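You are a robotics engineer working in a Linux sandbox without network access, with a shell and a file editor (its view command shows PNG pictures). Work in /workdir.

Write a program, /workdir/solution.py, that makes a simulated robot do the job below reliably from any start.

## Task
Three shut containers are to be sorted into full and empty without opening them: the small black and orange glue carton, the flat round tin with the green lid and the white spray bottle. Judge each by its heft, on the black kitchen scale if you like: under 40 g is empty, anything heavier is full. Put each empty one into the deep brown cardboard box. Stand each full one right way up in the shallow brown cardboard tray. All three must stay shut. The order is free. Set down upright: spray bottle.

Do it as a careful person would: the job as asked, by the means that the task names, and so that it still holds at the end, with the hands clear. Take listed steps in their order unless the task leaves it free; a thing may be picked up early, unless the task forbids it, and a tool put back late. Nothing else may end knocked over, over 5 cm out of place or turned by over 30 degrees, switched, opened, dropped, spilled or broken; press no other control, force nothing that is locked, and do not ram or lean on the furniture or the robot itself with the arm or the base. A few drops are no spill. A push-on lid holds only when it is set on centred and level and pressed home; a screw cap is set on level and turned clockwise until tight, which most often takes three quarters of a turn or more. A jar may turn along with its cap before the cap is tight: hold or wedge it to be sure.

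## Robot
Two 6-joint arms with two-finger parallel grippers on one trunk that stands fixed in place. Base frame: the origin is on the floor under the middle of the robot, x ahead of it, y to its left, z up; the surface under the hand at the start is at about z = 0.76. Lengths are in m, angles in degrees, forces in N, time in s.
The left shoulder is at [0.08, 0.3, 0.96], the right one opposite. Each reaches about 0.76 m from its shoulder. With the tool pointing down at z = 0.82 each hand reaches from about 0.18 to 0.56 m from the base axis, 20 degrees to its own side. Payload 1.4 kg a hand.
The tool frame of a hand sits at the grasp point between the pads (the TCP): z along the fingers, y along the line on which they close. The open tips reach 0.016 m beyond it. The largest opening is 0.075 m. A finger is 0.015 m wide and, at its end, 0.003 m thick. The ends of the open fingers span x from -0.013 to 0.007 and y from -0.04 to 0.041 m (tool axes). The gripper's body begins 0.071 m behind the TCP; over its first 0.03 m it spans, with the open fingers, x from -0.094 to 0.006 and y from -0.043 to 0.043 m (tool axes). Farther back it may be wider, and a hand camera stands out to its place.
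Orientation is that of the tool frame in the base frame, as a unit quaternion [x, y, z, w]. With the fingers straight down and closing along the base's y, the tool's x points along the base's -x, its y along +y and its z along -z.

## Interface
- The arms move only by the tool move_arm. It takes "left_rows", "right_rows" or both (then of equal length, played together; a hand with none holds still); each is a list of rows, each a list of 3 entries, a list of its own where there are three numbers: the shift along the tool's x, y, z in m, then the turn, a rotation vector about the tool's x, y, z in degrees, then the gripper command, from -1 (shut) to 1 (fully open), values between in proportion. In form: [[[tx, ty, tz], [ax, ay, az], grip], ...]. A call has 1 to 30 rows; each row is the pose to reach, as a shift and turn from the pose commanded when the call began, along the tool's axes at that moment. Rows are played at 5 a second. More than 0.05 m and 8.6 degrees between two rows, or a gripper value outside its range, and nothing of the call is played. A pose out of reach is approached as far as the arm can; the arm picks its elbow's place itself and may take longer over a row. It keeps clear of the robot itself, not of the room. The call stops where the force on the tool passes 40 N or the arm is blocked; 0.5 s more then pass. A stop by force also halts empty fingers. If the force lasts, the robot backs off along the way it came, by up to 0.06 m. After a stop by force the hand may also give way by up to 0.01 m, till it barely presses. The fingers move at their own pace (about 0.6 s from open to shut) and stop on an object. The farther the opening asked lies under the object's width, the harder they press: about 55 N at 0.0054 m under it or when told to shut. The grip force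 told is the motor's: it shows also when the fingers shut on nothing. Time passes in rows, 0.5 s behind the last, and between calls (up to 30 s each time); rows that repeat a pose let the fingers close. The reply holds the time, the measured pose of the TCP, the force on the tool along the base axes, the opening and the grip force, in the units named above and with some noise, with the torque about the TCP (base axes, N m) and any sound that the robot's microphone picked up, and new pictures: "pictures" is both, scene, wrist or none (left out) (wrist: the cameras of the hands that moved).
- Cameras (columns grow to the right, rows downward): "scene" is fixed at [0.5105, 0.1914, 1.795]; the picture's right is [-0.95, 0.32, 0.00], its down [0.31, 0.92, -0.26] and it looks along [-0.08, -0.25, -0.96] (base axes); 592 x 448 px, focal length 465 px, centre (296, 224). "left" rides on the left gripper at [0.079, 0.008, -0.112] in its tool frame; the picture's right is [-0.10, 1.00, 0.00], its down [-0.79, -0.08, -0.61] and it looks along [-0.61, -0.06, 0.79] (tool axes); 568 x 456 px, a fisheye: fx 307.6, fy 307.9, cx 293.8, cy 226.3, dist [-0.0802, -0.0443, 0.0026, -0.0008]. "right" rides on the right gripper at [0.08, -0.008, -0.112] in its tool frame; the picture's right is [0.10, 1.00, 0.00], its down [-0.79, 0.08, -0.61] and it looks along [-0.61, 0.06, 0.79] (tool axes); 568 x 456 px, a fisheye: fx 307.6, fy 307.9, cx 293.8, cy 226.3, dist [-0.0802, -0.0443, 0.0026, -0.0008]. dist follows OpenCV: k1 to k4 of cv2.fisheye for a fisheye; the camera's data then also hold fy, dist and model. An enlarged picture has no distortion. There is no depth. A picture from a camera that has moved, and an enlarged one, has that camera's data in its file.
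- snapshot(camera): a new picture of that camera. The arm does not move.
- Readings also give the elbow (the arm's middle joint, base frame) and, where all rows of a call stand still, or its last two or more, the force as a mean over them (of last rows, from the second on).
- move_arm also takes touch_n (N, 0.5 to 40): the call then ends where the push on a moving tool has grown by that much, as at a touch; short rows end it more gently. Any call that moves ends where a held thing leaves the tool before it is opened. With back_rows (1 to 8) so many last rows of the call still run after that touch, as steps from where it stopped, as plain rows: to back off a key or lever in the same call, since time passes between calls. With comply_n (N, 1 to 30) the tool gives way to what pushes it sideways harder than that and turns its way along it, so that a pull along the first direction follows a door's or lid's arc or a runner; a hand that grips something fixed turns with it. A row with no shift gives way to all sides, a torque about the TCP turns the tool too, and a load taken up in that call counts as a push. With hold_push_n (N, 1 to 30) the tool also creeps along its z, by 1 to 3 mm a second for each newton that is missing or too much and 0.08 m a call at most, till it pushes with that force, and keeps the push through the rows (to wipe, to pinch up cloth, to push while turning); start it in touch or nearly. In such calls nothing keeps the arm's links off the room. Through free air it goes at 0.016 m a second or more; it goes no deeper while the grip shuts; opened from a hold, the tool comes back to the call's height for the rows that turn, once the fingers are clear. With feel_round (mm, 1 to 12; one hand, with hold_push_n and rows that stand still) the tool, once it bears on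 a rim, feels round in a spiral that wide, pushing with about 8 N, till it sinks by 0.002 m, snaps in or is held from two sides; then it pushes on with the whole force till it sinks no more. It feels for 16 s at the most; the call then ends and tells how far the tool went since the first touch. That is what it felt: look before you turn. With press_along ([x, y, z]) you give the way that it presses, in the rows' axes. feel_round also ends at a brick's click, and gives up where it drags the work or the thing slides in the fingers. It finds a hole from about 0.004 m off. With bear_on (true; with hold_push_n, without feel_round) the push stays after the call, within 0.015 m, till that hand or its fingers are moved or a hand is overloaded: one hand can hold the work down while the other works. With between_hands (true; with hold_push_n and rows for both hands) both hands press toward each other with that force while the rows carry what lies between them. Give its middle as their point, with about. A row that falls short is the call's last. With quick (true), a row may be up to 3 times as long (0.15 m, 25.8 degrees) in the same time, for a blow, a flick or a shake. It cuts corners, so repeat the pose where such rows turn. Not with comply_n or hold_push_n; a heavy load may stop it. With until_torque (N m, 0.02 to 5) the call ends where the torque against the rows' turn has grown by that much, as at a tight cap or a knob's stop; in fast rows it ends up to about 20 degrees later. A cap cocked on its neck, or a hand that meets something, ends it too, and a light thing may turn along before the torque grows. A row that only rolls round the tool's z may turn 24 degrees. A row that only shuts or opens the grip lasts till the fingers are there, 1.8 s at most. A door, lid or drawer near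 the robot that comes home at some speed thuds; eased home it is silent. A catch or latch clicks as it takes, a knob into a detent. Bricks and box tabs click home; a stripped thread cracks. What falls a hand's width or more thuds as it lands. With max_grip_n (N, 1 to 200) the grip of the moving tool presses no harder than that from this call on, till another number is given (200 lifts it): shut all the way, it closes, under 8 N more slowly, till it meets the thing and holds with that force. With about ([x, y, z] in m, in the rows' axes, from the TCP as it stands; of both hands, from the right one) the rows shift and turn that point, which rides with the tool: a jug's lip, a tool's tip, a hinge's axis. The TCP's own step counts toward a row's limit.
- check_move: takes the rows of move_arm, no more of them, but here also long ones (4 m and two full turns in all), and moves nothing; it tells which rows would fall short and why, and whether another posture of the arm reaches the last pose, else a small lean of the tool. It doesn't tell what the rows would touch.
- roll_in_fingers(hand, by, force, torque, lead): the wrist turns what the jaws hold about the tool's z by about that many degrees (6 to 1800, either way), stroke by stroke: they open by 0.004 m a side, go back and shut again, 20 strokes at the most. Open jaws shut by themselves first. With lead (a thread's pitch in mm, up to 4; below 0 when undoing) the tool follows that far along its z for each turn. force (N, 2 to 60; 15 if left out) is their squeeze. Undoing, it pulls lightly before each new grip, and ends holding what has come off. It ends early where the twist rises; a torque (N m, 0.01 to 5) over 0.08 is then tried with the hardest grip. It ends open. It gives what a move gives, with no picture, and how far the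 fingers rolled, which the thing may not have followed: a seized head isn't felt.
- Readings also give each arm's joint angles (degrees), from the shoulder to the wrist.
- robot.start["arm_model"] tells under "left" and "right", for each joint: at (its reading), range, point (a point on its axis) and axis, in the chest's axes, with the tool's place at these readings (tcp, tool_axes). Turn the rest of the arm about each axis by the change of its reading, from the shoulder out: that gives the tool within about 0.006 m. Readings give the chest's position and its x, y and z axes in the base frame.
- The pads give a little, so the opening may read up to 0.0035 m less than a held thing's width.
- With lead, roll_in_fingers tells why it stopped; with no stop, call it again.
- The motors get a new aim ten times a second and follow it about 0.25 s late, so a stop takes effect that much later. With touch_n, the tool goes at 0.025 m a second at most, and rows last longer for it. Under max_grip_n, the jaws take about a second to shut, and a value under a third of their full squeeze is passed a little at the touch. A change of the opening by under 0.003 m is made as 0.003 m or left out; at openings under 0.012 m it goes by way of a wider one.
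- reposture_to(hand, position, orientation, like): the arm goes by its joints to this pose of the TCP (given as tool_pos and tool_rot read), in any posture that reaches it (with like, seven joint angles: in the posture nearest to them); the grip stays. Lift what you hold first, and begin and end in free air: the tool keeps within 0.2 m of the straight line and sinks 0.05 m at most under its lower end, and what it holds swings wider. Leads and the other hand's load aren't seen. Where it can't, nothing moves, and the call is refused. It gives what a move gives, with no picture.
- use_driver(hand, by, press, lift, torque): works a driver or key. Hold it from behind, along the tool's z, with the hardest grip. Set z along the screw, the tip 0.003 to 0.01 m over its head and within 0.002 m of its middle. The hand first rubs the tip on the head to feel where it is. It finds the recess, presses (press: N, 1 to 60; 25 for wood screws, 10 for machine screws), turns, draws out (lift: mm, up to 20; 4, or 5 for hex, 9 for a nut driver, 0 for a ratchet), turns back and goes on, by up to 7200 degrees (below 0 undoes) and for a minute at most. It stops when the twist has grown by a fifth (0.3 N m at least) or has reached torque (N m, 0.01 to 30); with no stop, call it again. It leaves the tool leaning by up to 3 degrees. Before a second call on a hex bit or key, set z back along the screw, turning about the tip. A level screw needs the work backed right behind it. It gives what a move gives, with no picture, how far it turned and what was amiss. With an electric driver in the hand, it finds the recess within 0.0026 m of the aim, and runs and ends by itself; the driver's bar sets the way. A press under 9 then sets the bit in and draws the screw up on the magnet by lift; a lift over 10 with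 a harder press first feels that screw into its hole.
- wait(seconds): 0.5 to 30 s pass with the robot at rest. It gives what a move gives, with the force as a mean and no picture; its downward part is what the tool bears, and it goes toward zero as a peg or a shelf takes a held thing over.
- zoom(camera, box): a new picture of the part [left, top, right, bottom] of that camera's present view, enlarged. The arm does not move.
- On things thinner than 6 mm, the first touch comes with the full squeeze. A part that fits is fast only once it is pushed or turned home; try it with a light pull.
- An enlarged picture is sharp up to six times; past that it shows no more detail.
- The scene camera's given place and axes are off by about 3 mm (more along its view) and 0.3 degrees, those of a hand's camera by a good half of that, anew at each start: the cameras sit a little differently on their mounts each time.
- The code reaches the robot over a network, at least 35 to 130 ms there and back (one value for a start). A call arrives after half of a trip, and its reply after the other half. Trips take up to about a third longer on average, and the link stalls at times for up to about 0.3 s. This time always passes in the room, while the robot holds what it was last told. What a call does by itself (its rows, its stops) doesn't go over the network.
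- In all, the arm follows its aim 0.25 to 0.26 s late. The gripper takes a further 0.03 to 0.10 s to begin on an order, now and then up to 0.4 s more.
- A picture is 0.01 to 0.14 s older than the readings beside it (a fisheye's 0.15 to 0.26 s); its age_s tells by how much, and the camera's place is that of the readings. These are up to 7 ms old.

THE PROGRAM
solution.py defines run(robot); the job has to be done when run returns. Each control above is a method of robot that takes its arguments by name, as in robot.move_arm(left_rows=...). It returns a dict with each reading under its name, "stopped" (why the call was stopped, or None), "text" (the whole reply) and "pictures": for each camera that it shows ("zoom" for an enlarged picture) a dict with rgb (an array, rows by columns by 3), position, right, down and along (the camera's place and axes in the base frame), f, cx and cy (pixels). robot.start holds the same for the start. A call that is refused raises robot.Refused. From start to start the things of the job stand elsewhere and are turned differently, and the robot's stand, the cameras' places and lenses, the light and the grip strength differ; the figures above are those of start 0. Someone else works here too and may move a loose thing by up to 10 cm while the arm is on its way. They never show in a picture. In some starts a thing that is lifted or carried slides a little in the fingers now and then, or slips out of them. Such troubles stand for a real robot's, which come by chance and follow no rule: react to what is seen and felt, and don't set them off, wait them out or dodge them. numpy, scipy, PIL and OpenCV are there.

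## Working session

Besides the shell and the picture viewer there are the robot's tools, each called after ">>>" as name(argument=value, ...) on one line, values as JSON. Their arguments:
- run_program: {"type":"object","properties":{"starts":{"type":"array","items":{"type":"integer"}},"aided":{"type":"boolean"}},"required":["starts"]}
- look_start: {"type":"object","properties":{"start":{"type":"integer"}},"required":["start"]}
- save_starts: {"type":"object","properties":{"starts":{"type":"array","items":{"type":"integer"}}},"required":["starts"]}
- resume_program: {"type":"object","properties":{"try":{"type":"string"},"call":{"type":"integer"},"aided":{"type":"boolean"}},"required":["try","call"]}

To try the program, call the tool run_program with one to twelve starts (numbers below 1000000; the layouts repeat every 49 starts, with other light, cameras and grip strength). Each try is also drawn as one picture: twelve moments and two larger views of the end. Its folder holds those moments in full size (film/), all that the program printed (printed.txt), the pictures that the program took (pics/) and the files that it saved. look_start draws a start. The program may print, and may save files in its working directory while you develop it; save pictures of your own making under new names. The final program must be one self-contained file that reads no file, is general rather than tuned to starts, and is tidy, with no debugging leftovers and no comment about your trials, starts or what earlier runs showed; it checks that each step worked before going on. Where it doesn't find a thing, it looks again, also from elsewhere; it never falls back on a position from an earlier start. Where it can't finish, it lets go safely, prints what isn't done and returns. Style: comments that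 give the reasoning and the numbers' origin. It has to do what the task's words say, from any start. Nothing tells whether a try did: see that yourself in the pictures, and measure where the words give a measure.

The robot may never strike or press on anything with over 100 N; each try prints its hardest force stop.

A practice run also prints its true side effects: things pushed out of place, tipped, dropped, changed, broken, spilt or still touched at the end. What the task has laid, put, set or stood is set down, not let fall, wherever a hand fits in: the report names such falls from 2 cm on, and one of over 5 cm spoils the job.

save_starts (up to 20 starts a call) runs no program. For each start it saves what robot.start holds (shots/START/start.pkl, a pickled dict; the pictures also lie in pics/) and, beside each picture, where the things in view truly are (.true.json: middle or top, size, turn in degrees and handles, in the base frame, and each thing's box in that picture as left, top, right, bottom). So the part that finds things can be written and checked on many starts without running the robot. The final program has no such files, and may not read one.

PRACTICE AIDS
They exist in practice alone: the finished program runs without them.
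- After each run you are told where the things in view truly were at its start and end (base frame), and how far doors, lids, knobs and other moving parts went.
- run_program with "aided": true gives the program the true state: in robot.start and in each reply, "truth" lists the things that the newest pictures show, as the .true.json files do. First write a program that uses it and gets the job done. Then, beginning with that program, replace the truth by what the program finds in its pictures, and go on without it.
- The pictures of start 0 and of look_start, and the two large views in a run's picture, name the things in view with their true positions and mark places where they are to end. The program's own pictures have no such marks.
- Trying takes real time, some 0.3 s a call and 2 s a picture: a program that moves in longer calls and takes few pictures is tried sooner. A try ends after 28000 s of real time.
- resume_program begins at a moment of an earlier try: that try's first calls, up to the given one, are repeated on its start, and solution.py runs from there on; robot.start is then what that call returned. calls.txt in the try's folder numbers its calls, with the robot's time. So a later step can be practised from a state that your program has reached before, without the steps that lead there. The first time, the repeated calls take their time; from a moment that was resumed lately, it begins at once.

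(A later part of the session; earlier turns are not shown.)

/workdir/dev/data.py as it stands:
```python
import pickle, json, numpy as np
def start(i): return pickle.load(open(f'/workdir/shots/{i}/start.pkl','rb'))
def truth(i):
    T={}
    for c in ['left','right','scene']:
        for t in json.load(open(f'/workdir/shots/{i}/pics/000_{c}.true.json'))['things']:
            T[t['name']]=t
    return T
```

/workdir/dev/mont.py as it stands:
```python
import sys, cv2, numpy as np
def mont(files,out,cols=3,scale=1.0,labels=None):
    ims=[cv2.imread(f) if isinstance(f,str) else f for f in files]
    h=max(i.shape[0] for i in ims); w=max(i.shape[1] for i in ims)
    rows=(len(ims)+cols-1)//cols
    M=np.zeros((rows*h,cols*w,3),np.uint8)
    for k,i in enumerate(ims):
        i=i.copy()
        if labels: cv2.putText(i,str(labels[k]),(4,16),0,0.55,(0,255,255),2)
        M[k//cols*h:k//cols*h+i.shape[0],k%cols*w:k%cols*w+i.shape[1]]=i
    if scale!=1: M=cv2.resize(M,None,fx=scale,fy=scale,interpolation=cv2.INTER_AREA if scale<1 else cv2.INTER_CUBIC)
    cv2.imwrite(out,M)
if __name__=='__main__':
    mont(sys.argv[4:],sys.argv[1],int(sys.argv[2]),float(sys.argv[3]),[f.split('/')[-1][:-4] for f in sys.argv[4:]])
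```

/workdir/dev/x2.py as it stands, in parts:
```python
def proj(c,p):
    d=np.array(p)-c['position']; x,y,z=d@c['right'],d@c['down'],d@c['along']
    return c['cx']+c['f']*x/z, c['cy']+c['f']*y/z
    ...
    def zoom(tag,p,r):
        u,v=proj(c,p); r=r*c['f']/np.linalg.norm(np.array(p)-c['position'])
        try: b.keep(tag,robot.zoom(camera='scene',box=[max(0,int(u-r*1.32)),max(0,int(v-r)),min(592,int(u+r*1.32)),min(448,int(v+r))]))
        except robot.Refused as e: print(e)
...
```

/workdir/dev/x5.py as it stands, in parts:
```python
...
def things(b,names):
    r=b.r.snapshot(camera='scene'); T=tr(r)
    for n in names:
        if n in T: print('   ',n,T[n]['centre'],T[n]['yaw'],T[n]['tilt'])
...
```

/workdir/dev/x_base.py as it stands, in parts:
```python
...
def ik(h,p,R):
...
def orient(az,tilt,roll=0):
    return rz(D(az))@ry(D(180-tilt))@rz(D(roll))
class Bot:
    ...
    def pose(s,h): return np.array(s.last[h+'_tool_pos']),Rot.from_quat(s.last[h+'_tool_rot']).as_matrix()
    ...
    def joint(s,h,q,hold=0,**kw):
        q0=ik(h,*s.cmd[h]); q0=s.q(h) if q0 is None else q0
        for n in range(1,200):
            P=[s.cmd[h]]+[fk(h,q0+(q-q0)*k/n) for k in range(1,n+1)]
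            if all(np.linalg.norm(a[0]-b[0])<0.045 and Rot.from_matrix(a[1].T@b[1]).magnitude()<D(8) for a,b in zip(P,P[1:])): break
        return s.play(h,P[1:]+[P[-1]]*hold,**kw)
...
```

View /workdir/dev/m.png

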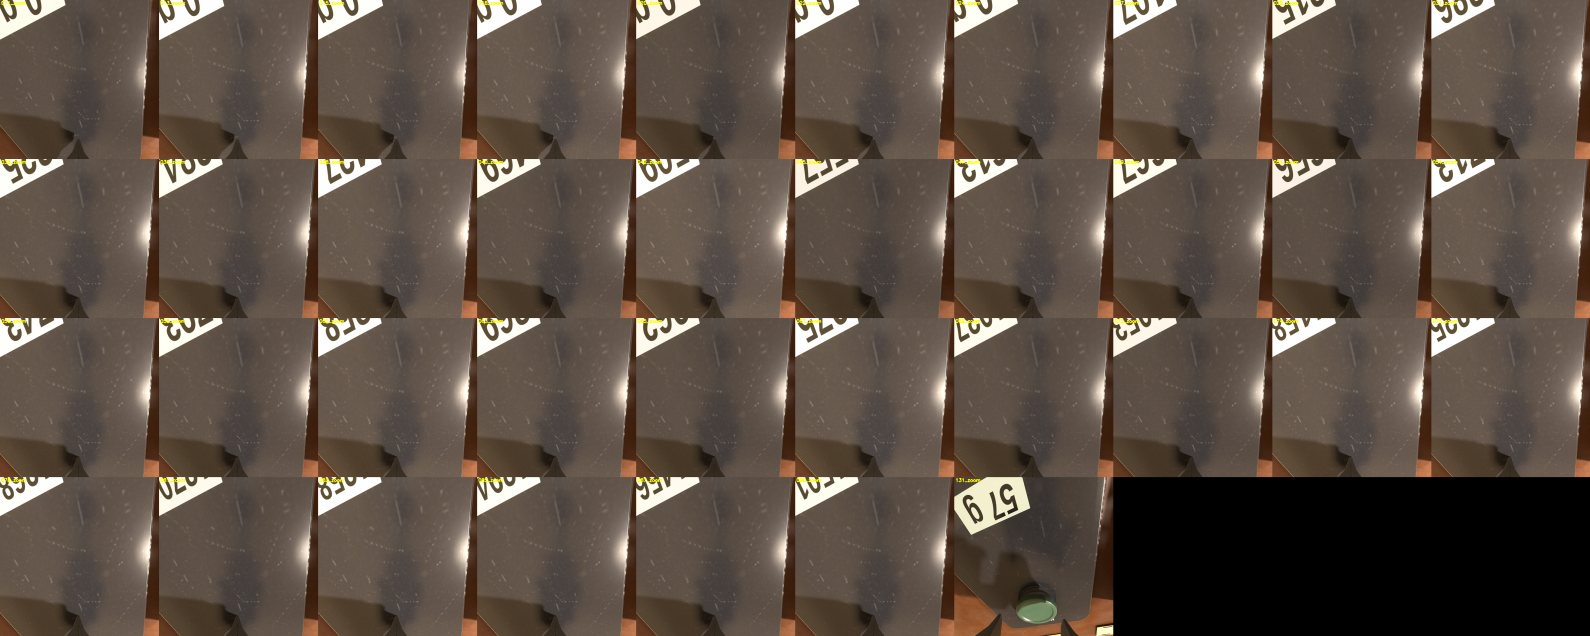

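View /workdir/dev/m2.png

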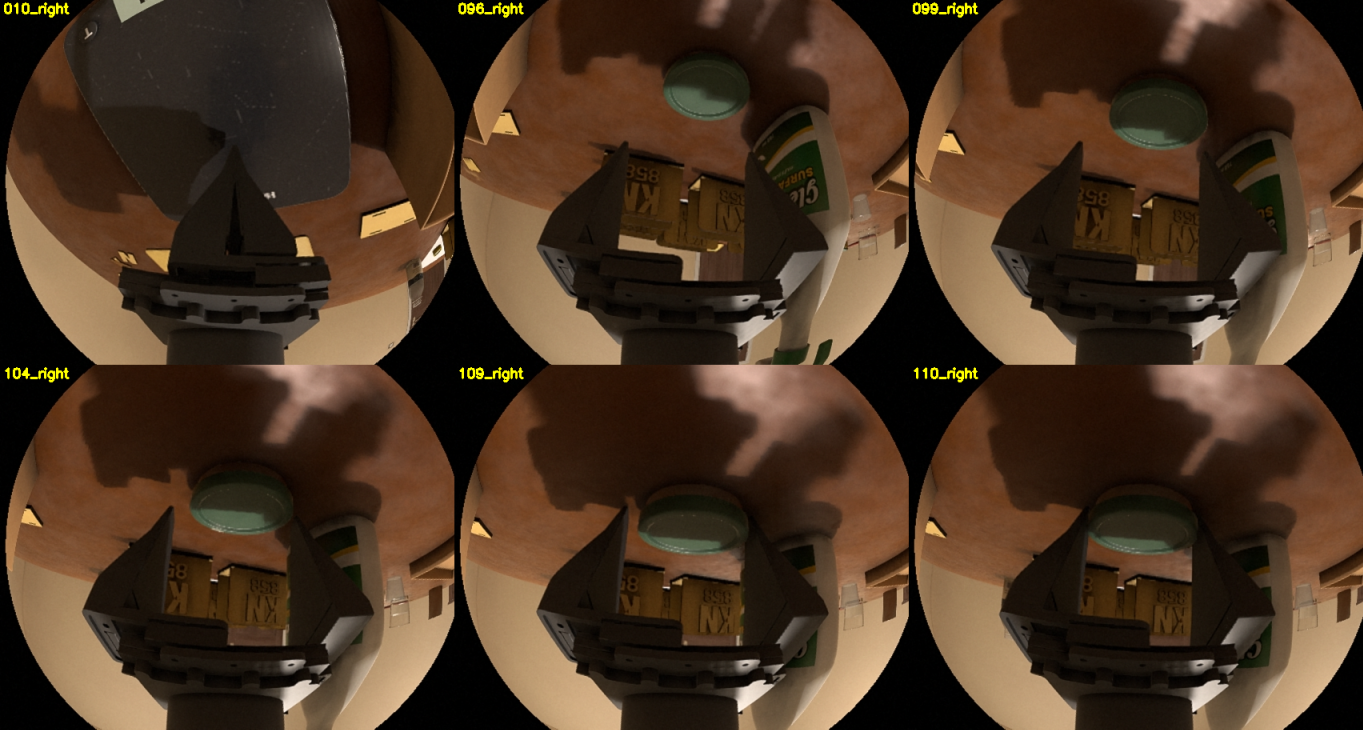

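```bash
mkdir -p /workdir/src; cd /workdir/src; cat > 00_head.py <<'E'
"""Sort a glue carton, a tin and a spray bottle into full (tray) and empty (deep box).

The scene camera finds the things. The hand cameras correct the arms' readings against those
things and check each one again just before the hand closes on it or sets it down. A thing is
hefted as it is lifted; what is too light for the arm to feel is weighed on the scale. Every
move is planned against the known shapes, and the job goes on from a fresh look after each step,
so a thing that was moved or has slipped is simply found and taken again.

Lengths are in m, forces in N and angles in radians unless a name or comment says otherwise.
"""
import itertools

import cv2
import numpy as np
from scipy.spatial import ConvexHull
from scipy.spatial.transform import Rotation

TABLE = 0.76                      # height of the table top, from the robot's description
EMPTY_BELOW = 40                  # grams, from the task
UP = np.array([0.0, 0.0, 1.0])
rad = np.radians
norm = np.linalg.norm


def turn(axis, angle):
    """Rotation matrices about the axis 0, 1 or 2 (x, y, z) for an angle or an array of them."""
    angle = np.asarray(angle, float)
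    i, j = (axis + 1) % 3, (axis + 2) % 3
    matrix = np.zeros(angle.shape + (3, 3))
    matrix[..., axis, axis] = 1
    matrix[..., i, i] = matrix[..., j, j] = np.cos(angle)
    matrix[..., j, i] = np.sin(angle)
    matrix[..., i, j] = -np.sin(angle)
    return matrix


def rotation(vector):
    return Rotation.from_rotvec(vector).as_matrix()


def rotation_vector(matrix):
    return Rotation.from_matrix(matrix).as_rotvec()


def wrap(angle):
    return (angle + np.pi) % (2 * np.pi) - np.pi


def unit(vectors):
    vectors = np.asarray(vectors, float)
    return vectors / (norm(vectors, axis=-1, keepdims=True) + 1e-12)


E
cat > 10_shapes.py <<'E'
# ---------------------------------------------------------------------------------------------
# Shapes. Their sizes were measured on enlarged pictures of the things.
# ---------------------------------------------------------------------------------------------

# How the colour changes on crossing an edge inwards, as (brightness, red over green, green over
# blue). Such steps survive changes of light far better than the colours themselves.
ANY_STEP = np.zeros(3)
GREENER = unit([0, -1, -0.2])
BLACKER = unit([-0.5, -1, -0.4])
WHITER = unit([1, -0.5, -0.4])
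BRIGHTER = unit([1, 0, 0])
MORE_ORANGE = unit([1, 1, 1])


def oblong(x0, x1, y0, y1, z):
    return np.array([[x0, y0, z], [x1, y0, z], [x1, y1, z], [x0, y1, z]], float)


def block(x0, x1, y0, y1, z0, z1):
    return np.vstack([oblong(x0, x1, y0, y1, z0), oblong(x0, x1, y0, y1, z1)])


def ring(half_x, half_y, z, corner=None, count=24):
    """A level ellipse or, given a corner radius, a rounded oblong; counter-clockwise."""
    angle = (np.arange(count) + 0.5) * 2 * np.pi / count
    way = np.c_[np.cos(angle), np.sin(angle)]
    half = np.array([half_x, half_y])
    flat = way * half if corner is None else np.sign(way) * (half - corner) + way * corner
    return np.c_[flat, np.full(count, z)]


def round_part(*radii_and_heights, count=24):
    return np.vstack([ring(r, r, z, count=count) for r, z in radii_and_heights])


def along_segments(starts, ends, inward, step, spacing):
    """Edge samples as rows of: point, stretch of edge it stands for, way inwards, colour step."""
    counts = np.maximum(1, np.round(norm(ends - starts, axis=1) / spacing)).astype(int)
    which = np.repeat(np.arange(len(starts)), counts)
    place = np.arange(counts.sum()) - np.repeat(np.cumsum(counts) - counts, counts) + 0.5
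    stretch = ((ends - starts) / counts[:, None])[which]
    return np.stack([starts[which] + stretch * place[:, None], stretch, inward[which],
                     np.tile(step, (len(which), 1))], axis=1)


def outline(corners, step=ANY_STEP, spacing=0.005):
    """Edge samples of a level, counter-clockwise polygon."""
    corners = np.asarray(corners, float)
    ends = np.roll(corners, -1, axis=0)
    return along_segments(corners, ends, unit(np.cross(UP, ends - corners)), step, spacing)


class Part:
    """A convex piece of a thing. With a colour step, its silhouette is looked for in pictures."""

    def __init__(self, corners, step=None):
        hull = ConvexHull(corners)
        self.corners, self.step, self.facets = corners, step, hull.equations
        self.planes = np.unique(hull.equations.round(6), axis=0)
        self.seams = np.array([(i, j, *np.delete(hull.simplices[i], k))
                               for i, row in enumerate(hull.neighbors)
                               for k, j in enumerate(row) if i < j])

    def silhouette(self, eye):
        faces_eye = self.facets @ np.append(eye, 1) > 0
        seams = self.seams[faces_eye[self.seams[:, 0]] != faces_eye[self.seams[:, 1]]]
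        starts, ends = self.corners[seams[:, 2]], self.corners[seams[:, 3]]
        inward = unit(self.corners.mean(axis=0) - (starts + ends) / 2)
        return along_segments(starts, ends, inward, self.step, 0.005)

    def distance(self, points):
        """Signed distance; near corners it errs on the safe, small side."""
        return (points @ self.planes[:, :3].T + self.planes[:, 3]).max(axis=-1)

    def hides(self, points, eye):
        """Whether more than 2 mm of this part lie between each point and the eye."""
        height = points @ self.planes[:, :3].T + self.planes[:, 3] + 0.0004
        slope = unit(eye - points) @ self.planes[:, :3].T + 1e-12
        enter = np.where(slope < 0, -height / slope, 0).max(axis=1).clip(0)
        leave = np.where(slope > 0, -height / slope, np.inf).min(axis=1)
        return np.minimum(leave, norm(eye - points, axis=1)) > enter + 0.002


class Shape:
    """Parts, painted or creased edges, and the level outlines by which it is first spotted."""

    def __init__(self, parts, marks, plan, period):
        self.parts, self.marks, self.plan = parts, marks, np.vstack(plan)
        self.period = rad(period)             # the turn after which it looks the same again
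        self.corners = np.vstack([part.corners for part in parts])
        self.height = self.corners[:, 2].max()
        self.radius = norm(self.corners[:, :2], axis=1).max()


def open_box(a, b, height):
    """A cardboard box with half sides a and b, 3 mm walls and a floor 4 mm over the table."""
    walls = [(-a, a, -b, 0.003 - b), (-a, a, b - 0.003, b),
             (-a, 0.003 - a, -b, b), (a - 0.003, a, -b, b)]
    parts = [Part(block(*wall, 0, height)) for wall in walls] + [Part(block(-a, a, -b, b, 0, FLOOR))]
    rim, floor, foot = (outline(oblong(inset - a, a - inset, inset - b, b - inset, z), spacing=0.01)
                        for inset, z in ((0.0015, height), (0.003, FLOOR), (0, 0)))
    return Shape(parts, [rim, floor, foot], [rim], 180)


def carton_shape():
    label = outline([(-0.047, 0.0034, 0.026), (-0.039, -0.008, 0.026), (0.033, -0.008, 0.026),
                     (0.033, 0.0147, 0.026), (-0.039, 0.0147, 0.026)], MORE_ORANGE)
    bar = outline(oblong(-0.055, -0.0485, -0.014, 0.014, 0.026), BRIGHTER)
    body = Part(block(-0.059, 0.059, -0.017, 0.017, 0, 0.026), BLACKER)
    tabs = [Part(np.array([(x, side * (y + thick), z) for x, y in ((-0.059, 0.016), (-0.073, 0.019))
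                           for thick in (0, 0.001) for z in (0.001, 0.025)])) for side in (1, -1)]
    top = outline(oblong(-0.059, 0.059, -0.017, 0.017, 0.026), BLACKER, 0.008)
    return Shape([body] + tabs, [label, bar], [top, label, bar], 360)


def tin_shape():
    lid = Part(round_part((0.0325, 0.009), (0.0325, 0.016), (0.0305, 0.019), count=32), GREENER)
    body = Part(round_part((0.029, 0), (0.029, 0.009), count=12))
    return Shape([lid, body], [], [outline(ring(0.032, 0.032, 0.016, count=32), GREENER)], 0)


def bottle_shape():
    """The neck's axis is the origin, and the nozzle points along -x."""
    body = np.vstack([ring(0.053, 0.029, 0.003), ring(0.053, 0.029, 0.1), ring(0.04, 0.025, 0.135),
                      ring(0.013, 0.013, 0.185)])
    parts = [Part(body, ANY_STEP),
             Part(round_part((0.013, 0.185), (0.013, 0.207), count=12), ANY_STEP),
             Part(round_part((0.0162, 0.207), (0.0162, 0.227), count=12), GREENER),
             Part(round_part((0.0105, 0.227), (0.0105, 0.238), count=8)),
             Part(np.vstack([block(-0.044, 0.041, -0.0115, 0.0115, 0.238, 0.255),
                             oblong(-0.043, 0.029, -0.0115, 0.0115, 0.27)]), ANY_STEP),
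             Part(block(0.028, 0.041, -0.0115, 0.0115, 0.227, 0.238)),
             Part(block(-0.058, -0.044, -0.008, 0.008, 0.252, 0.267), GREENER),
             Part(block(-0.046, -0.032, -0.007, 0.007, 0.2, 0.24))]
    plan = [outline(oblong(-0.044, 0.036, -0.0115, 0.0115, 0.267), WHITER, 0.008),
            outline(oblong(-0.058, -0.044, -0.008, 0.008, 0.267), GREENER, 0.003)]
    return Shape(parts, [], plan, 360)


def scale_shape():
    """The display is on the -x side, and the tare button beside it."""
    slab = Part(np.vstack([ring(0.11, 0.085, z, corner=0.02) for z in (0.003, 0.018)]), BLACKER)
    button = Part(block(-0.096, -0.076, -0.065, -0.045, 0.018, 0.022))
    display = outline(oblong(DISPLAY_X - 0.012, DISPLAY_X + 0.012, -0.03, 0.03, 0.018), BRIGHTER)
    top = outline(ring(0.11, 0.085, 0.018, corner=0.02, count=8), BLACKER, 0.012)
    return Shape([slab, button], [display], [top, display], 360)


FLOOR = 0.004
DISPLAY_X = -0.086
SHAPES = {"box": open_box(0.1175, 0.0625, 0.085), "tray": open_box(0.122, 0.067, 0.025),
          "scale": scale_shape(), "bottle": bottle_shape(), "carton": carton_shape(),
          "tin": tin_shape()}


class Thing:
    """A shape at a place: the middle of its underside, and its turn about the vertical."""

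    def __init__(self, name, place, yaw, shape=None):
        self.name, self.shape = name, shape or SHAPES[name]
        self.place, self.yaw = np.array(place, float), float(yaw)
        self.axes = turn(2, self.yaw)

    def moved(self, shift=0.0, spin=0.0):
        return Thing(self.name, self.place + shift, self.yaw + spin, self.shape)

    def local(self, points):
        return (points - self.place) @ self.axes

    def world(self, points):
        return np.asarray(points) @ self.axes.T + self.place

    def distance(self, points):
        """Signed distances to the thing; beyond 6 cm only a lower bound."""
        local = self.local(points)
        low, high = self.shape.corners.min(axis=0), self.shape.corners.max(axis=0)
        result = norm(np.maximum(0, np.maximum(low - local, local - high)), axis=-1)
        near = result < 0.06
        if near.any():
            closer = np.min([part.distance(local[near]) for part in self.shape.parts], axis=0)
            result[near] = np.where(result[near] > 0, np.maximum(result[near], closer), closer)
        return result

    def hides(self, points, eye):
        points, eye = self.local(points), self.local(eye)
        return np.any([part.hides(points, eye) for part in self.shape.parts], axis=0)

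    def edges(self, eye):
        """The edge samples (see along_segments) to be expected from that eye, in the base frame."""
        rows = np.vstack(self.shape.marks + [part.silhouette(self.local(eye))
                                             for part in self.shape.parts if part.step is not None])
        rows[:, :3] = rows[:, :3] @ self.axes.T
        rows[:, 0] += self.place
        return rows


E
cat > 20_vision.py <<'E'
# ---------------------------------------------------------------------------------------------
# Seeing
# ---------------------------------------------------------------------------------------------

def step_strength(change, step):
    """How well a change of colour fits the expected step: its size, less where it runs against."""
    size = norm(change, axis=-1)
    return np.where(np.any(step, axis=-1), (size + (change * step).sum(axis=-1)) / 2, size)


def sample(image, pixels):
    """Bilinear samples at an array of (column, row); a pixel's middle is at +0.5."""
    grid = (pixels.reshape(len(pixels), -1, 2) - 0.5).astype(np.float32)
    values = cv2.remap(image, grid[..., 0], grid[..., 1], cv2.INTER_LINEAR)
    return values.reshape(pixels.shape[:-1] + image.shape[2:])


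class View:
    """A picture with its camera. `usable` is 0 where the robot or the lens's rim is in the way."""

    def __init__(self, picture):
        self.rgb = picture["rgb"]
        self.eye = np.array(picture["position"], float)
        self.axes = rotation(rotation_vector(
            np.array([picture["right"], picture["down"], picture["along"]]).T))
        self.focal = np.array([picture["f"], picture.get("fy", picture["f"])])
        self.centre = np.array([picture["cx"], picture["cy"]])
        self.fisheye = picture.get("dist")
        # Logarithms turn a shadow into a plain offset of the brightness; the 8 tames dark grain.
        log = np.log(cv2.GaussianBlur(self.rgb.astype(np.float32), (0, 0), 0.7) + 8)
        self.colour = np.dstack([log.mean(axis=-1), 2 * (log[..., 0] - log[..., 1]),
                                 1.5 * (log[..., 1] - log[..., 2])])
        self.usable = np.zeros(self.rgb.shape[:2], np.float32)
        self.usable[3:-3, 3:-3] = 1
        if self.fisheye is not None:
            rows, columns = np.indices(self.usable.shape)
            off_axis = np.hypot(columns - self.centre[0], rows - self.centre[1])
            self.usable[off_axis > 0.88 * self.focal[0]] = 0

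    def project(self, points):
        seen = (np.asarray(points) - self.eye) @ self.axes
        if self.fisheye is None:
            return self.centre + self.focal * seen[..., :2] / np.maximum(seen[..., 2:], 1e-3)
        aside = norm(seen[..., :2], axis=-1, keepdims=True) + 1e-12
        angle = np.minimum(np.arctan2(aside, seen[..., 2:]), 1.25)  # the lens model folds back later
        bent = angle * np.polyval([*self.fisheye[::-1], 1], angle ** 2)
        return self.centre + self.focal * seen[..., :2] * bent / aside

    def shift(self, change, pivot):
        """Move the camera: a rotation vector about the pivot, then a shift."""
        spin = rotation(change[:3])
        self.eye, self.axes = pivot + spin @ (self.eye - pivot) + change[3:], spin @ self.axes

    def block_out(self, corners):
        """Mark what a convex body covers as unusable (its chords are sampled, as they bend)."""
        chords = corners[:, None, None] + (corners[None, :, None] - corners[:, None, None]) \
            * np.linspace(0, 1, 5)[:, None]
        hull = cv2.convexHull(self.project(chords.reshape(-1, 3)).astype(np.int32))
        cv2.fillConvexPoly(self.usable, hull, 0)

    def shows(self, points, things=()):
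        shown = sample(self.usable, self.project(points)) > 0.5
        for thing in things:
            shown &= ~thing.hides(points, self.eye)
        return shown

    def normals(self, edges):
        """Pixels, inward normals and lengths in the picture of these edge samples."""
        pixels = self.project(edges[:, 0])
        along = self.project(edges[:, 0] + edges[:, 1]) - pixels
        normal = unit(along[:, ::-1] * [-1, 1])
        inward = self.project(edges[:, 0] + 0.001 * edges[:, 2]) - pixels
        normal[(normal * inward).sum(axis=1) < 0] *= -1
        return pixels, normal, norm(along, axis=1)

    def nearest_edges(self, pixels, normal, steps, reach):
        """Offset along each normal of the best edge within reach, and its clearness (0 to 1)."""
        offsets = np.arange(-reach - 1, reach + 1.01, 0.5)
        line = pixels[:, None] + normal[:, None] * offsets[:, None]
        sideways = normal[:, None, ::-1] * [-1, 1]
        profile = sum(sample(self.colour, line + k * sideways) for k in (-1.5, 0, 1.5)) / 3
        strength = step_strength((profile[:, 4:] - profile[:, :-4]) / 2, steps[:, None])
        offsets = offsets[2:-2]
        # The root keeps a strong edge nearby from drawing the match off a fair one right here.
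        peak = strength >= np.maximum(np.roll(strength, 1, axis=1), np.roll(strength, -1, axis=1))
        peak[:, [0, -1]] = False
        best = (peak * np.sqrt(strength.clip(0)) * np.exp(-(offsets / reach) ** 2)).argmax(axis=1)
        found = np.take_along_axis(strength * peak, best[:, None], axis=1)[:, 0]
        return offsets[best], np.clip((found - GRAIN) / (CLEAR_EDGE - GRAIN), 0, 1)


GRAIN, CLEAR_EDGE = 0.015, 0.06    # change of log colour per pixel: the table's grain, a real edge
CELL = 0.0025                      # cell of the search grid: about one pixel of the scene camera


def edge_map(slopes, direction, step):
    """Where a picture has an edge whose inside lies in that direction (0 to 1, a cell's leeway)."""
    cos, sin = np.cos(direction), np.sin(direction)
    across = step_strength(cos * slopes[0] + sin * slopes[1], step)
    along = norm(cos * slopes[1] - sin * slopes[0], axis=-1)
    return cv2.dilate(np.clip((across - along) / CLEAR_EDGE, 0, 1).astype(np.float32), np.ones((2, 2)))


def candidates(view, name, shape, level, area, count):
    """The best places for a shape standing at that level within (x0, x1, y0, y1).

    Redrawn as if seen from straight above at the height of the shape's plan, the picture shows
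    that plan in its true size wherever it is, so only place and turn have to be tried.
    """
    pad = int(shape.radius / CELL) + 2
    xs, ys = (np.arange(low - pad * CELL, high + pad * CELL, CELL) for low, high in (area[:2], area[2:]))
    grid = np.stack(np.meshgrid(xs, ys, level + shape.plan[0, 0, 2], indexing="ij"), axis=-1)[:, :, 0]
    pixels = view.project(grid)
    pitch = norm(pixels[len(xs) // 2, 1:] - pixels[len(xs) // 2, :-1], axis=-1).mean()
    flat = sample(cv2.GaussianBlur(view.colour, (0, 0), max(0.1, 0.4 * pitch)), pixels)
    usable = cv2.erode(sample(view.usable, pixels), np.ones((3, 3))) > 0.9
    slopes, maps = np.gradient(flat, axis=(0, 1)), {}
    yaws = np.arange(0, shape.period + 1e-9, 2 * CELL / shape.radius)
    best = np.zeros((len(xs) - 2 * pad, len(ys) - 2 * pad), np.float32)
    best_yaw = best.copy()
    for yaw in yaws:
        score = np.zeros_like(best)
        for point, _, inward, step in shape.plan:
            sector = round((np.arctan2(inward[1], inward[0]) + yaw) * 8 / np.pi) % 16
            if (sector, *step) not in maps:
                # What is out of sight counts as a faint edge: neither for nor against the place.
                maps[(sector, *step)] = np.where(usable, edge_map(slopes, sector * np.pi / 8, step),
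                                                 np.float32(0.25))
            i, j = np.round((turn(2, yaw) @ point)[:2] / CELL).astype(int) + pad
            score += maps[(sector, *step)][i:i + score.shape[0], j:j + score.shape[1]]
        best_yaw[score > best] = yaw
        best = np.maximum(best, score)
    found = []
    for _ in range(count):
        i, j = np.unravel_index(best.argmax(), best.shape)
        place = (xs[i + pad] - CELL / 2, ys[j + pad] - CELL / 2, level)  # dilation adds half a cell
        found.append((best[i, j] / len(shape.plan), Thing(name, place, best_yaw[i, j], shape)))
        best[max(0, i - 5):i + 6, max(0, j - 5):j + 6] = 0
    return found


def visible_edges(view, thing, others):
    """The thing's edges that this view should show, and what share of them all that is."""
    edges = thing.edges(view.eye)
    edges = edges[~thing.hides(edges[:, 0], view.eye)]
    shown = view.shows(edges[:, 0], [other for other in others if other.name != thing.name])
    length = norm(edges[:, 1], axis=1)
    return edges[shown], length[shown].sum() / length.sum()


def fit(view, things, leeways, others, reaches, camera=None):
    """Move things, and the camera if it has a prior, until their edges lie on the picture's.

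    leeways: for each thing, how far off its place may be. reaches: the search width in pixels of
    each round. camera: (pivot, covariance, change made so far) of the camera's pose.
    Returns the fitted things, the camera's whole change and the covariance of that.
    """
    pivot, covariance, change = camera or (view.eye, np.eye(6) * 1e-12, np.zeros(6))
    state = np.r_[change, np.zeros(3 * len(things))]
    prior = np.diag(np.r_[np.zeros(6), np.outer(leeways, [1, 1, 6]).ravel() ** -2.0])
    prior[:6, :6] = np.linalg.inv(covariance)
    fitted, information = list(things), prior
    for reach in reaches:
        rows, offsets, weights = [], [], []
        for k, thing in enumerate(fitted):
            edges = visible_edges(view, thing, others)[0]
            if len(edges) < 4:
                continue
            pixels, normal, length = view.normals(edges)
            offset, clear = view.nearest_edges(pixels, normal, edges[:, 3], reach)
            pull = np.stack([((view.project(edges[:, 0] + nudge) - pixels) * normal).sum(axis=1) / 1e-5
                             for nudge in np.eye(3) * 1e-5], axis=1)
            row = np.zeros((len(edges), len(state)))
            row[:, :3], row[:, 3:6] = np.cross(pull, edges[:, 0] - pivot), -pull
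            row[:, 6 + 3 * k:9 + 3 * k] = np.c_[pull[:, :2], np.cross(edges[:, 0] - thing.place, pull)[:, 2]]
            rows.append(row)
            offsets.append(offset)
            weights.append(clear * length / 10)       # ten pixels of edge count as one measurement
        if not rows:
            break
        rows, offsets, weights = np.vstack(rows), np.concatenate(offsets), np.concatenate(weights)
        step = np.zeros(len(state))
        for _ in range(4):                            # edges that fit badly lose their say
            trust = weights / (1 + ((offsets - rows @ step) / (0.3 + reach / 4)) ** 2)
            information = rows.T @ (rows * trust[:, None]) + prior
            step = np.linalg.solve(information, rows.T @ (trust * offsets) - prior @ state)
        state += step
        view.shift(step[:6], pivot)
        pivot = pivot + step[3:6]
        fitted = [thing.moved(np.append(delta[:2], 0), delta[2] * (thing.shape.period > 0))
                  for thing, delta in zip(things, state[6:].reshape(-1, 3))]
    return fitted, state[:6], np.linalg.inv(information)[:6, :6]


def support(view, thing, others):
    """The share of the thing's visible edges that the picture bears out, and the share visible."""
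    edges, share = visible_edges(view, thing, others)
    if len(edges) < 4:
        return 0.0, 0.0
    pixels, normal, length = view.normals(edges)
    # The shapes are good to about 1.5 mm, which is several pixels from close by.
    leeway = max(1.0, 0.0015 * view.focal[0] / norm(edges[:, 0] - view.eye, axis=1).mean())
    offset, clear = view.nearest_edges(pixels, normal, edges[:, 3], 2 * leeway)
    return np.average(clear * (abs(offset) <= leeway), weights=length + 1e-9), share


E
cd ..; cat > dev/build.sh <<'E'
cd /workdir; cat src/[0-9]*.py > dev/sol.py
E
sh dev/build.sh; cat > dev/v1.py <<'E'
import sys,time; sys.path.insert(0,'/workdir/dev')
from sol import *
from data import start,truth
NAMES={'box':'packing box','tray':'box lid','scale':'kitchen scale','bottle':'spray bottle','carton':'glue box','tin':'tin lid'}
def true_things(T):
    out={}
    for n,m in NAMES.items():
        if m not in T: continue
        t=T[m]; yaw=rad(t['yaw']); p=np.array([*t['centre'][:2],t['foot_top_z'][0]])
        if n=='carton': p=p+turn(2,yaw)@[.007,0,0]
        if n=='bottle': p=p+turn(2,yaw)@[.003,0,0]
        if n=='scale': yaw+=np.pi/2
        if n=='tin': p[2]-=.009; yaw=0
        out[n]=Thing(n,p,yaw)
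    return out
def draw(view,things,scale=2,others=None):
    im=cv2.resize(view.rgb[...,::-1],None,fx=scale,fy=scale,interpolation=cv2.INTER_CUBIC)
    for t in things:
        e,_=visible_edges(view,t,things if others is None else others)
        for u in view.project(e[:,0]): cv2.circle(im,(int(u[0]*scale),int(u[1]*scale)),1,(255,0,255),-1)
    return im
if __name__=='__main__':
  for n in sys.argv[1].split(','):
    out=[]
    for i in range(60):
        v=View(start(i)['pictures']['scene']); TT=true_things(truth(i))
        if n not in TT: continue
        t0=time.time(); C=candidates(v,n,SHAPES[n],TABLE,(.28,.85,-.68,.55),5); good=[];bad=[]
        for s,t in C:
            f=fit(v,[t],[.01],[],[3,2,2])[0][0]; su,sh=support(v,f,[])
            ok=norm((f.place-TT[n].place)[:2])<.02 and (n=='tin' or abs(wrap((f.yaw-TT[n].yaw)*2*np.pi/f.shape.period))<.3)
            (good if ok else bad).append((round(s+su,2),round(float(s),2),round(su,2),round(sh,2)))
        out.append((i,max(good) if good else (0,),max(bad) if bad else (0,)))
    out.sort(key=lambda o:o[1][0]-o[2][0]); print(n,'time',round(time.time()-t0,2),'good pct',np.percentile([o[1][0] for o in out],[10,25,50]),'bad pct',np.percentile([o[2][0] for o in out],[50,90,100]))
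    for o in out[:6]: print('  ',o[0],*[float(x) for x in o[1]],'|',*[float(x) for x in o[2]])
E
(python3 dev/v1.py tin,carton,bottle > /tmp/a.txt &  python3 dev/v1.py box,tray,scale > /tmp/b.txt; wait); cat /tmp/a.txt /tmp/b.txt
```

```text
tin time 0.24 good pct [1.91 2.   2.  ] bad pct [1.27  1.402 1.47 ]
   51 1.34 0.59 0.75 1.0 | 1.27 0.6 0.66 1.0
   45 1.56 1.0 0.56 1.0 | 1.37 0.72 0.64 1.0
   25 1.56 1.0 0.56 1.0 | 1.27 0.64 0.63 1.0
   57 1.66 1.0 0.66 1.0 | 1.24 0.65 0.59 1.0
   39 1.91 1.0 0.91 1.0 | 1.47 0.63 0.84 1.0
   26 1.7 0.95 0.75 1.0 | 1.2 0.64 0.57 1.0
carton time 1.43 good pct [1.76  1.845 1.9  ] bad pct [1.445 1.521 1.57 ]
   19 1.66 0.86 0.8 1.0 | 1.47 0.8 0.67 1.0
   49 1.76 0.99 0.77 1.0 | 1.53 0.77 0.76 1.0
   12 1.74 0.97 0.78 1.0 | 1.48 0.75 0.73 1.0
   17 1.83 0.97 0.86 1.0 | 1.55 0.77 0.77 1.0
   51 1.66 0.92 0.74 1.0 | 1.37 0.75 0.62 1.0
   48 1.73 0.88 0.85 1.0 | 1.44 0.78 0.66 1.0
bottle time 0.67 good pct [1.689  1.7175 1.775 ] bad pct [1.43  1.532 1.67 ]
   22 1.78 0.93 0.85 1.0 | 1.67 0.94 0.73 1.0
   34 1.71 0.89 0.83 1.0 | 1.58 0.91 0.66 1.0
   56 1.69 0.96 0.73 1.0 | 1.53 0.89 0.64 1.0
   27 1.64 0.92 0.72 1.0 | 1.47 0.89 0.58 1.0
   53 1.69 0.96 0.73 1.0 | 1.52 0.9 0.62 1.0
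   28 1.57 0.84 0.73 1.0 | 1.39 0.86 0.52 1.0
box time 0.53 good pct [0.     1.5775 1.675 ] bad pct [1.6   1.761 1.85 ]
   24 0.0 | 1.7 1.0 0.7 1.0
   52 0.0 | 1.7 0.95 0.75 1.0
   25 0.0 | 1.69 0.86 0.83 1.0
   2 0.0 | 1.62 0.97 0.66 1.0
   39 0.0 | 1.62 0.97 0.66 1.0
   8 0.0 | 1.6 0.95 0.65 1.0
tray time 0.67 good pct [0.    1.655 1.775] bad pct [1.605 1.763 1.94 ]
   10 0.0 | 1.68 0.94 0.74 1.0
   37 0.0 | 1.67 0.87 0.8 1.0
   22 0.0 | 1.62 0.97 0.65 1.0
   47 0.0 | 1.62 0.93 0.69 1.0
   6 0.0 | 1.57 0.88 0.69 1.0
   40 0.0 | 1.56 0.95 0.61 1.0
scale time 1.29 good pct [0. 0. 0.] bad pct [1.08 1.24 1.41]
   20 0.0 | 1.39 0.7 0.68 1.0
   32 0.0 | 1.3 0.68 0.62 1.0
   58 0.0 | 1.29 0.72 0.57 0.97
   28 0.0 | 1.28 0.65 0.63 1.0
   0 0.0 | 1.24 0.72 0.52 1.0
   7 0.0 | 1.24 0.58 0.66 1.0
```

```bash
cd /workdir; cat > dev/v2.py <<'E'
from v1 import *
from mont import mont
ims=[]
for n,i in [a.split(':') for a in sys.argv[1:]]:
    i=int(i); v=View(start(i)['pictures']['scene']); TT=true_things(truth(i)); C=candidates(v,n,SHAPES[n],TABLE,(.28,.85,-.68,.55),3)
    F=[fit(v,[t],[.01],[],[3,2,2])[0][0] for s,t in C]
    print(n,i,TT[n].place.round(3),round(np.degrees(TT[n].yaw)),[(f.place[:2].round(3).tolist(),round(np.degrees(f.yaw)),round(float(s+support(v,f,[])[0]),2)) for f,(s,t) in zip(F,C)])
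    ims.append(draw(v,F,1,[]))
mont(ims,'/workdir/dev/m.png',3,1.0,sys.argv[1:])
E
python3 dev/v2.py scale:0 scale:12 bottle:22 bottle:34 box:24 tray:10
```

```text
scale 0 [ 0.53 -0.52  0.76] 0 [([0.54, -0.516], 181, 1.24), ([0.511, -0.251], 270, 0.98), ([0.392, -0.413], 270, 1.09)]
scale 12 [ 0.53 -0.52  0.76] 0 [([0.531, -0.522], 0, 1.64), ([0.531, -0.528], 357, 1.19), ([0.848, 0.129], 358, 1.21)]
bottle 22 [0.581 0.103 0.76 ] 1 [([0.346, 0.114], 266, 1.67), ([0.586, 0.107], 361, 1.78), ([0.35, 0.135], 87, 1.47)]
bottle 34 [0.621 0.049 0.76 ] -170 [([0.39, -0.038], 278, 1.58), ([0.621, 0.051], 190, 1.71), ([0.387, -0.012], 99, 1.36)]
box 24 [ 0.539 -0.262  0.76 ] -172 [([0.446, 0.334], 71, 1.7), ([0.302, -0.099], 91, 1.38), ([0.303, -0.325], 91, 1.33)]
tray 10 [0.486 0.307 0.76 ] 95 [([0.516, -0.269], -1, 1.68), ([0.499, -0.272], 177, 1.53), ([0.496, -0.259], 175, 1.22)]
```

View /workdir/dev/m.png

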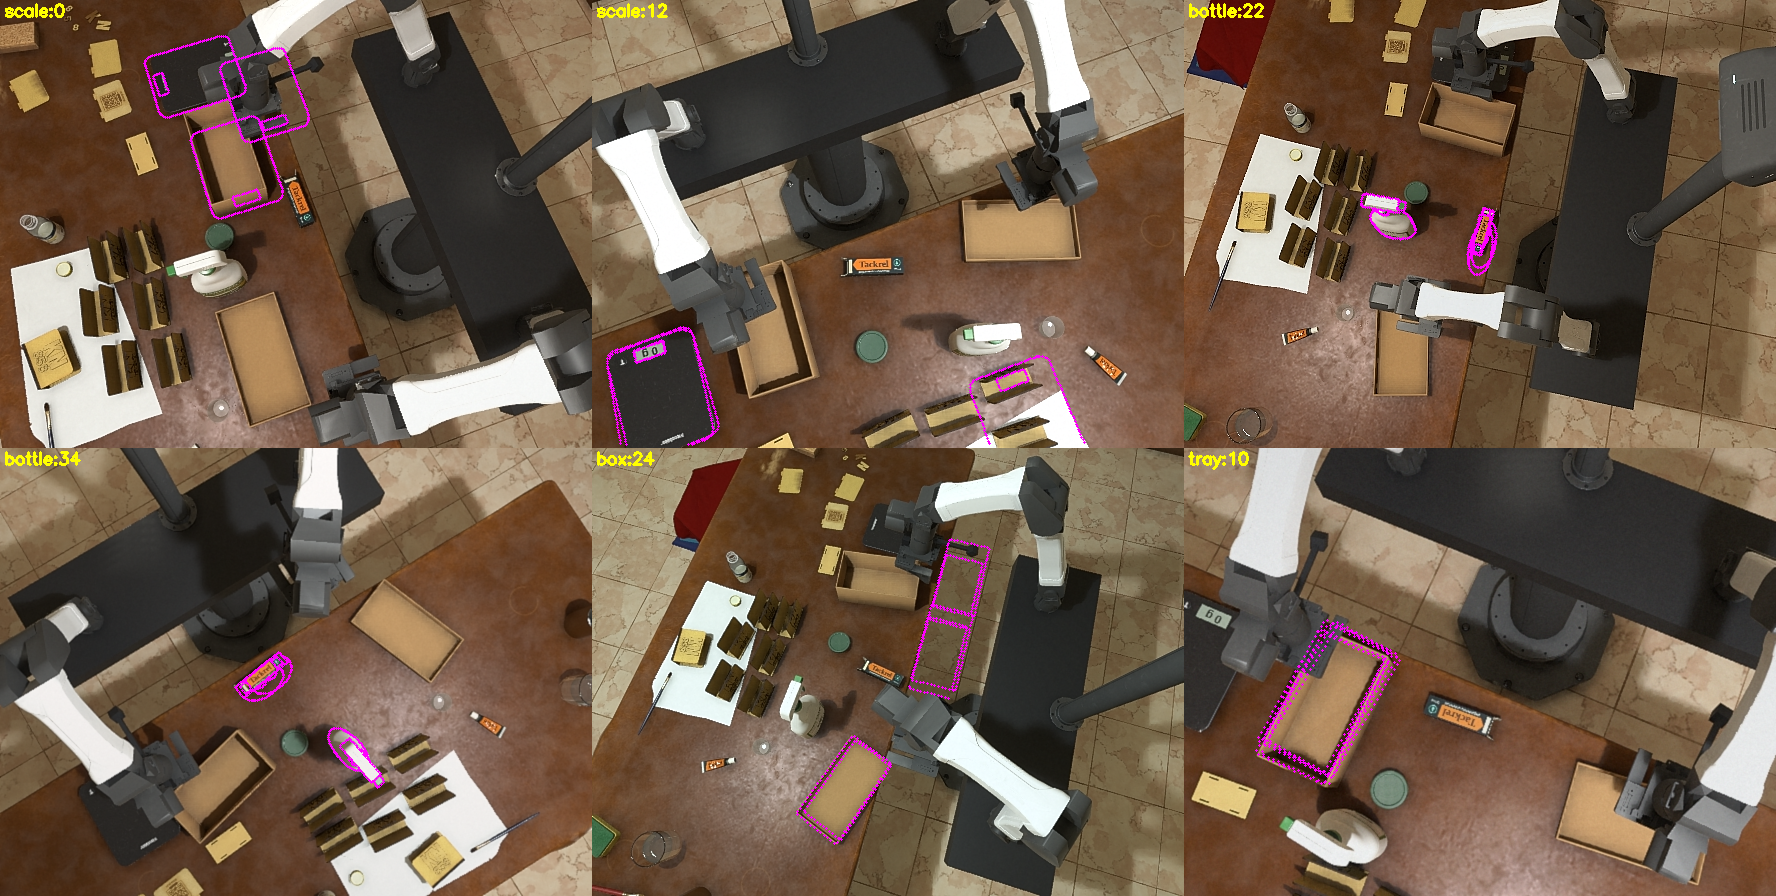

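```bash
cd /workdir; cat > dev/v3.py <<'E'
from v1 import *
np.set_printoptions(precision=2,suppress=True,linewidth=200)
def pat(x0,x1,y0,y1,z): return np.array([(x,y,z) for x in np.linspace(x0,x1,5) for y in np.linspace(y0,y1,3)])
P={'tin':{'lid':pat(-.016,.016,-.016,.016,.019)},'bottle':{'head':pat(-.035,.024,-.005,.005,.27),'noz':pat(-.054,-.049,-.003,.003,.267)},
 'carton':{'label':pat(-.035,.03,-.005,.012,.026),'dark':pat(.037,.057,-.014,-.01,.026)},'tray':{'floor':pat(-.09,.09,-.035,.035,.004)},'box':{'floor':pat(-.08,.08,-.03,.03,.085)},
 'scale':{'slab':pat(-.05,.08,-.06,.06,.018),'disp':pat(-.094,-.078,.022,.027,.018)}}
S={}
for i in range(60):
    v=View(start(i)['pictures']['scene']); TT=true_things(truth(i))
    for n,t in TT.items():
        f=fit(v,[t],[.01],[],[5,3,2,2])[0][0]
        if support(v,f,[])[0]<.68: continue
        for k,p in P[n].items(): S.setdefault(n+' '+k,[]).append(np.median(sample(v.colour,v.project(f.world(p))),0))
        S.setdefault(n+' err mm',[]).append(np.r_[(f.place-t.place)[:2]*1000,np.degrees(wrap(f.yaw-t.yaw))])
for k,a in S.items(): print(k,len(a),*np.percentile(a,[0,10,50,90,100],axis=0).T)
# fingertips in the hand pictures
from mont import mont
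ims=[]
for i in range(12):
    st=start(i)
    for h in('left','right'):
        v=View(st['pictures'][h]); p=np.array(st[h+'_tool_pos']); R=Rotation.from_quat(st[h+'_tool_rot']).as_matrix(); g=st[h+'_finger_gap']/2
        im=cv2.resize(v.rgb[...,::-1],None,fx=3,fy=3); 
        for s in(1,-1):
            for z in np.arange(-.04,.017,.008):
                u=v.project(p+R@[.007,s*g,z])*3; cv2.circle(im,(int(u[0]),int(u[1])),2,(255,0,255),-1)
        u=(v.project(p+R@[.007,0,.016])*3).astype(int); ims.append(np.hstack([im[u[1]-40:u[1]+130,u[0]-310:u[0]-170],im[u[1]-40:u[1]+130,u[0]+170:u[0]+310]]))
mont(ims,'/workdir/dev/m.png',6,1.0)
E
python3 dev/v3.py
```

```text
box floor 51 [3.66 4.4  4.77 4.9  5.05] [0.22 0.38 0.49 0.56 0.64] [0.13 0.45 0.55 0.61 0.64]
box err mm 51 [-8.75 -4.15 -1.1   3.47  6.52] [-6.97 -4.64 -0.35  3.96  6.81] [-0.86 -0.34  0.07  0.6   1.03]
tray floor 47 [3.98 4.85 5.   5.16 5.3 ] [0.32 0.36 0.47 0.55 0.77] [0.46 0.49 0.57 0.62 0.82]
tray err mm 47 [-8.18 -5.2  -0.63  2.5   6.71] [-7.41 -3.86  0.43  3.42  5.42] [-1.18 -0.7  -0.13  0.37  1.12]
bottle head 55 [5.36 5.48 5.55 5.57 5.57] [-0.09 -0.06  0.    0.04  0.07] [-0.03 -0.    0.01  0.04  0.09]
bottle noz 55 [4.62 4.75 5.07 5.35 5.57] [-1.37 -1.11 -0.66 -0.24 -0.01] [0.02 0.13 0.48 0.83 1.04]
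bottle err mm 55 [-7.24 -3.23  0.92  4.41  7.34] [-5.34 -3.07  1.44  4.25  6.33] [-2.67 -1.26 -0.23  1.7   3.05]
carton label 60 [4.73 4.84 4.96 5.18 5.36] [0.26 0.51 0.82 1.02 1.14] [0.26 0.37 0.77 1.09 1.23]
carton dark 60 [3.94 4.07 4.39 4.96 5.14] [-0.26 -0.2  -0.1   0.03  0.68] [-0.07 -0.01  0.07  0.14  0.4 ]
carton err mm 60 [-11.82  -4.83   0.68   4.76   8.7 ] [-6.26 -4.21  0.15  4.63  7.84] [-0.84 -0.57 -0.03  0.33  0.87]
tin lid 60 [4.44 4.51 4.7  5.02 5.5 ] [-0.68 -0.57 -0.38 -0.14 -0.01] [0.03 0.16 0.26 0.35 0.4 ]
tin err mm 60 [-11.93  -4.51   1.21   5.59   9.24] [-14.03  -4.09   0.83   4.79   7.01] [0. 0. 0. 0. 0.]
scale slab 9 [0.   0.   3.87 4.11 4.22] [0.   0.   0.06 0.17 0.2 ] [0.   0.   0.08 0.12 0.14]
scale disp 9 [0.   0.   4.75 5.18 5.26] [-0.18 -0.15  0.    0.09  0.12] [0.   0.   0.18 0.44 0.46]
scale err mm 9 [-2.33 -2.1   0.8   3.92  6.45] [-3.99 -3.61 -1.02  6.62  7.09] [-0.89 -0.61  0.16  0.38  0.56]
```

View /workdir/dev/m.png

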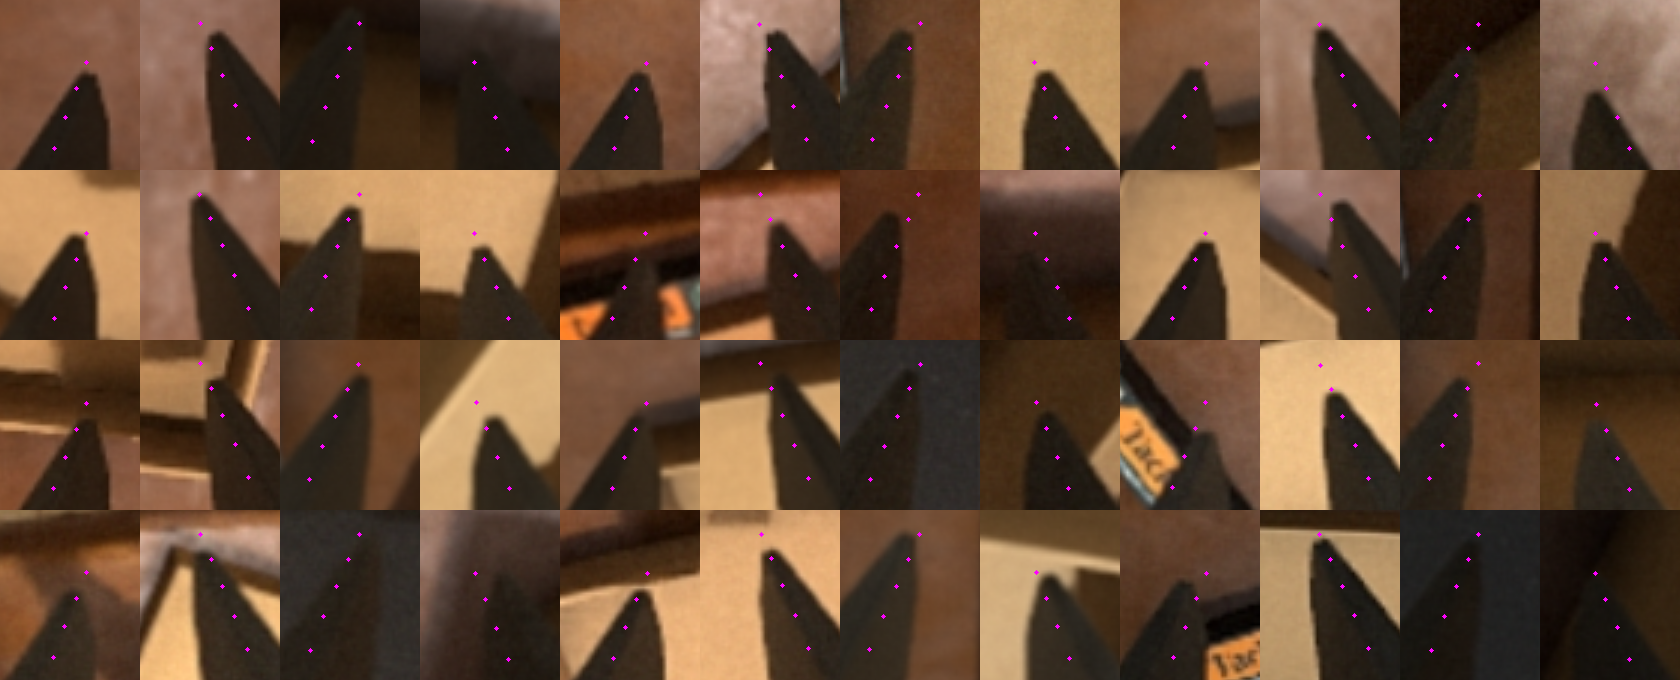

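```bash
cd /workdir; cat > dev/x6.py <<'E'
def run(robot):
    b=Bot(robot); T={t['name']:t for t in robot.start['truth']}
    h='right'; s=np.array(T['kitchen scale']['centre'])+[-0.035,0,0]; s[2]=0.80; R=orient(0,0)
    b.line(h,b.cmd[h][0]+[0,0,.05]); b.grip[h]=-1; b.joint(h,ik(h,s+[0,0,.12],R)); b.line(h,s,hold=2)
    for k in list(range(0,20))+list(range(19,2,-2)):
        b.line(h,s-[0,0,.0015*k],hold=3); robot.zoom(camera=h,box=[170,0,420,170])
    b.line(h,s+[0,0,.1])
E
cat dev/x_base.py dev/x6.py > solution.py
```

```text
(no output)
```

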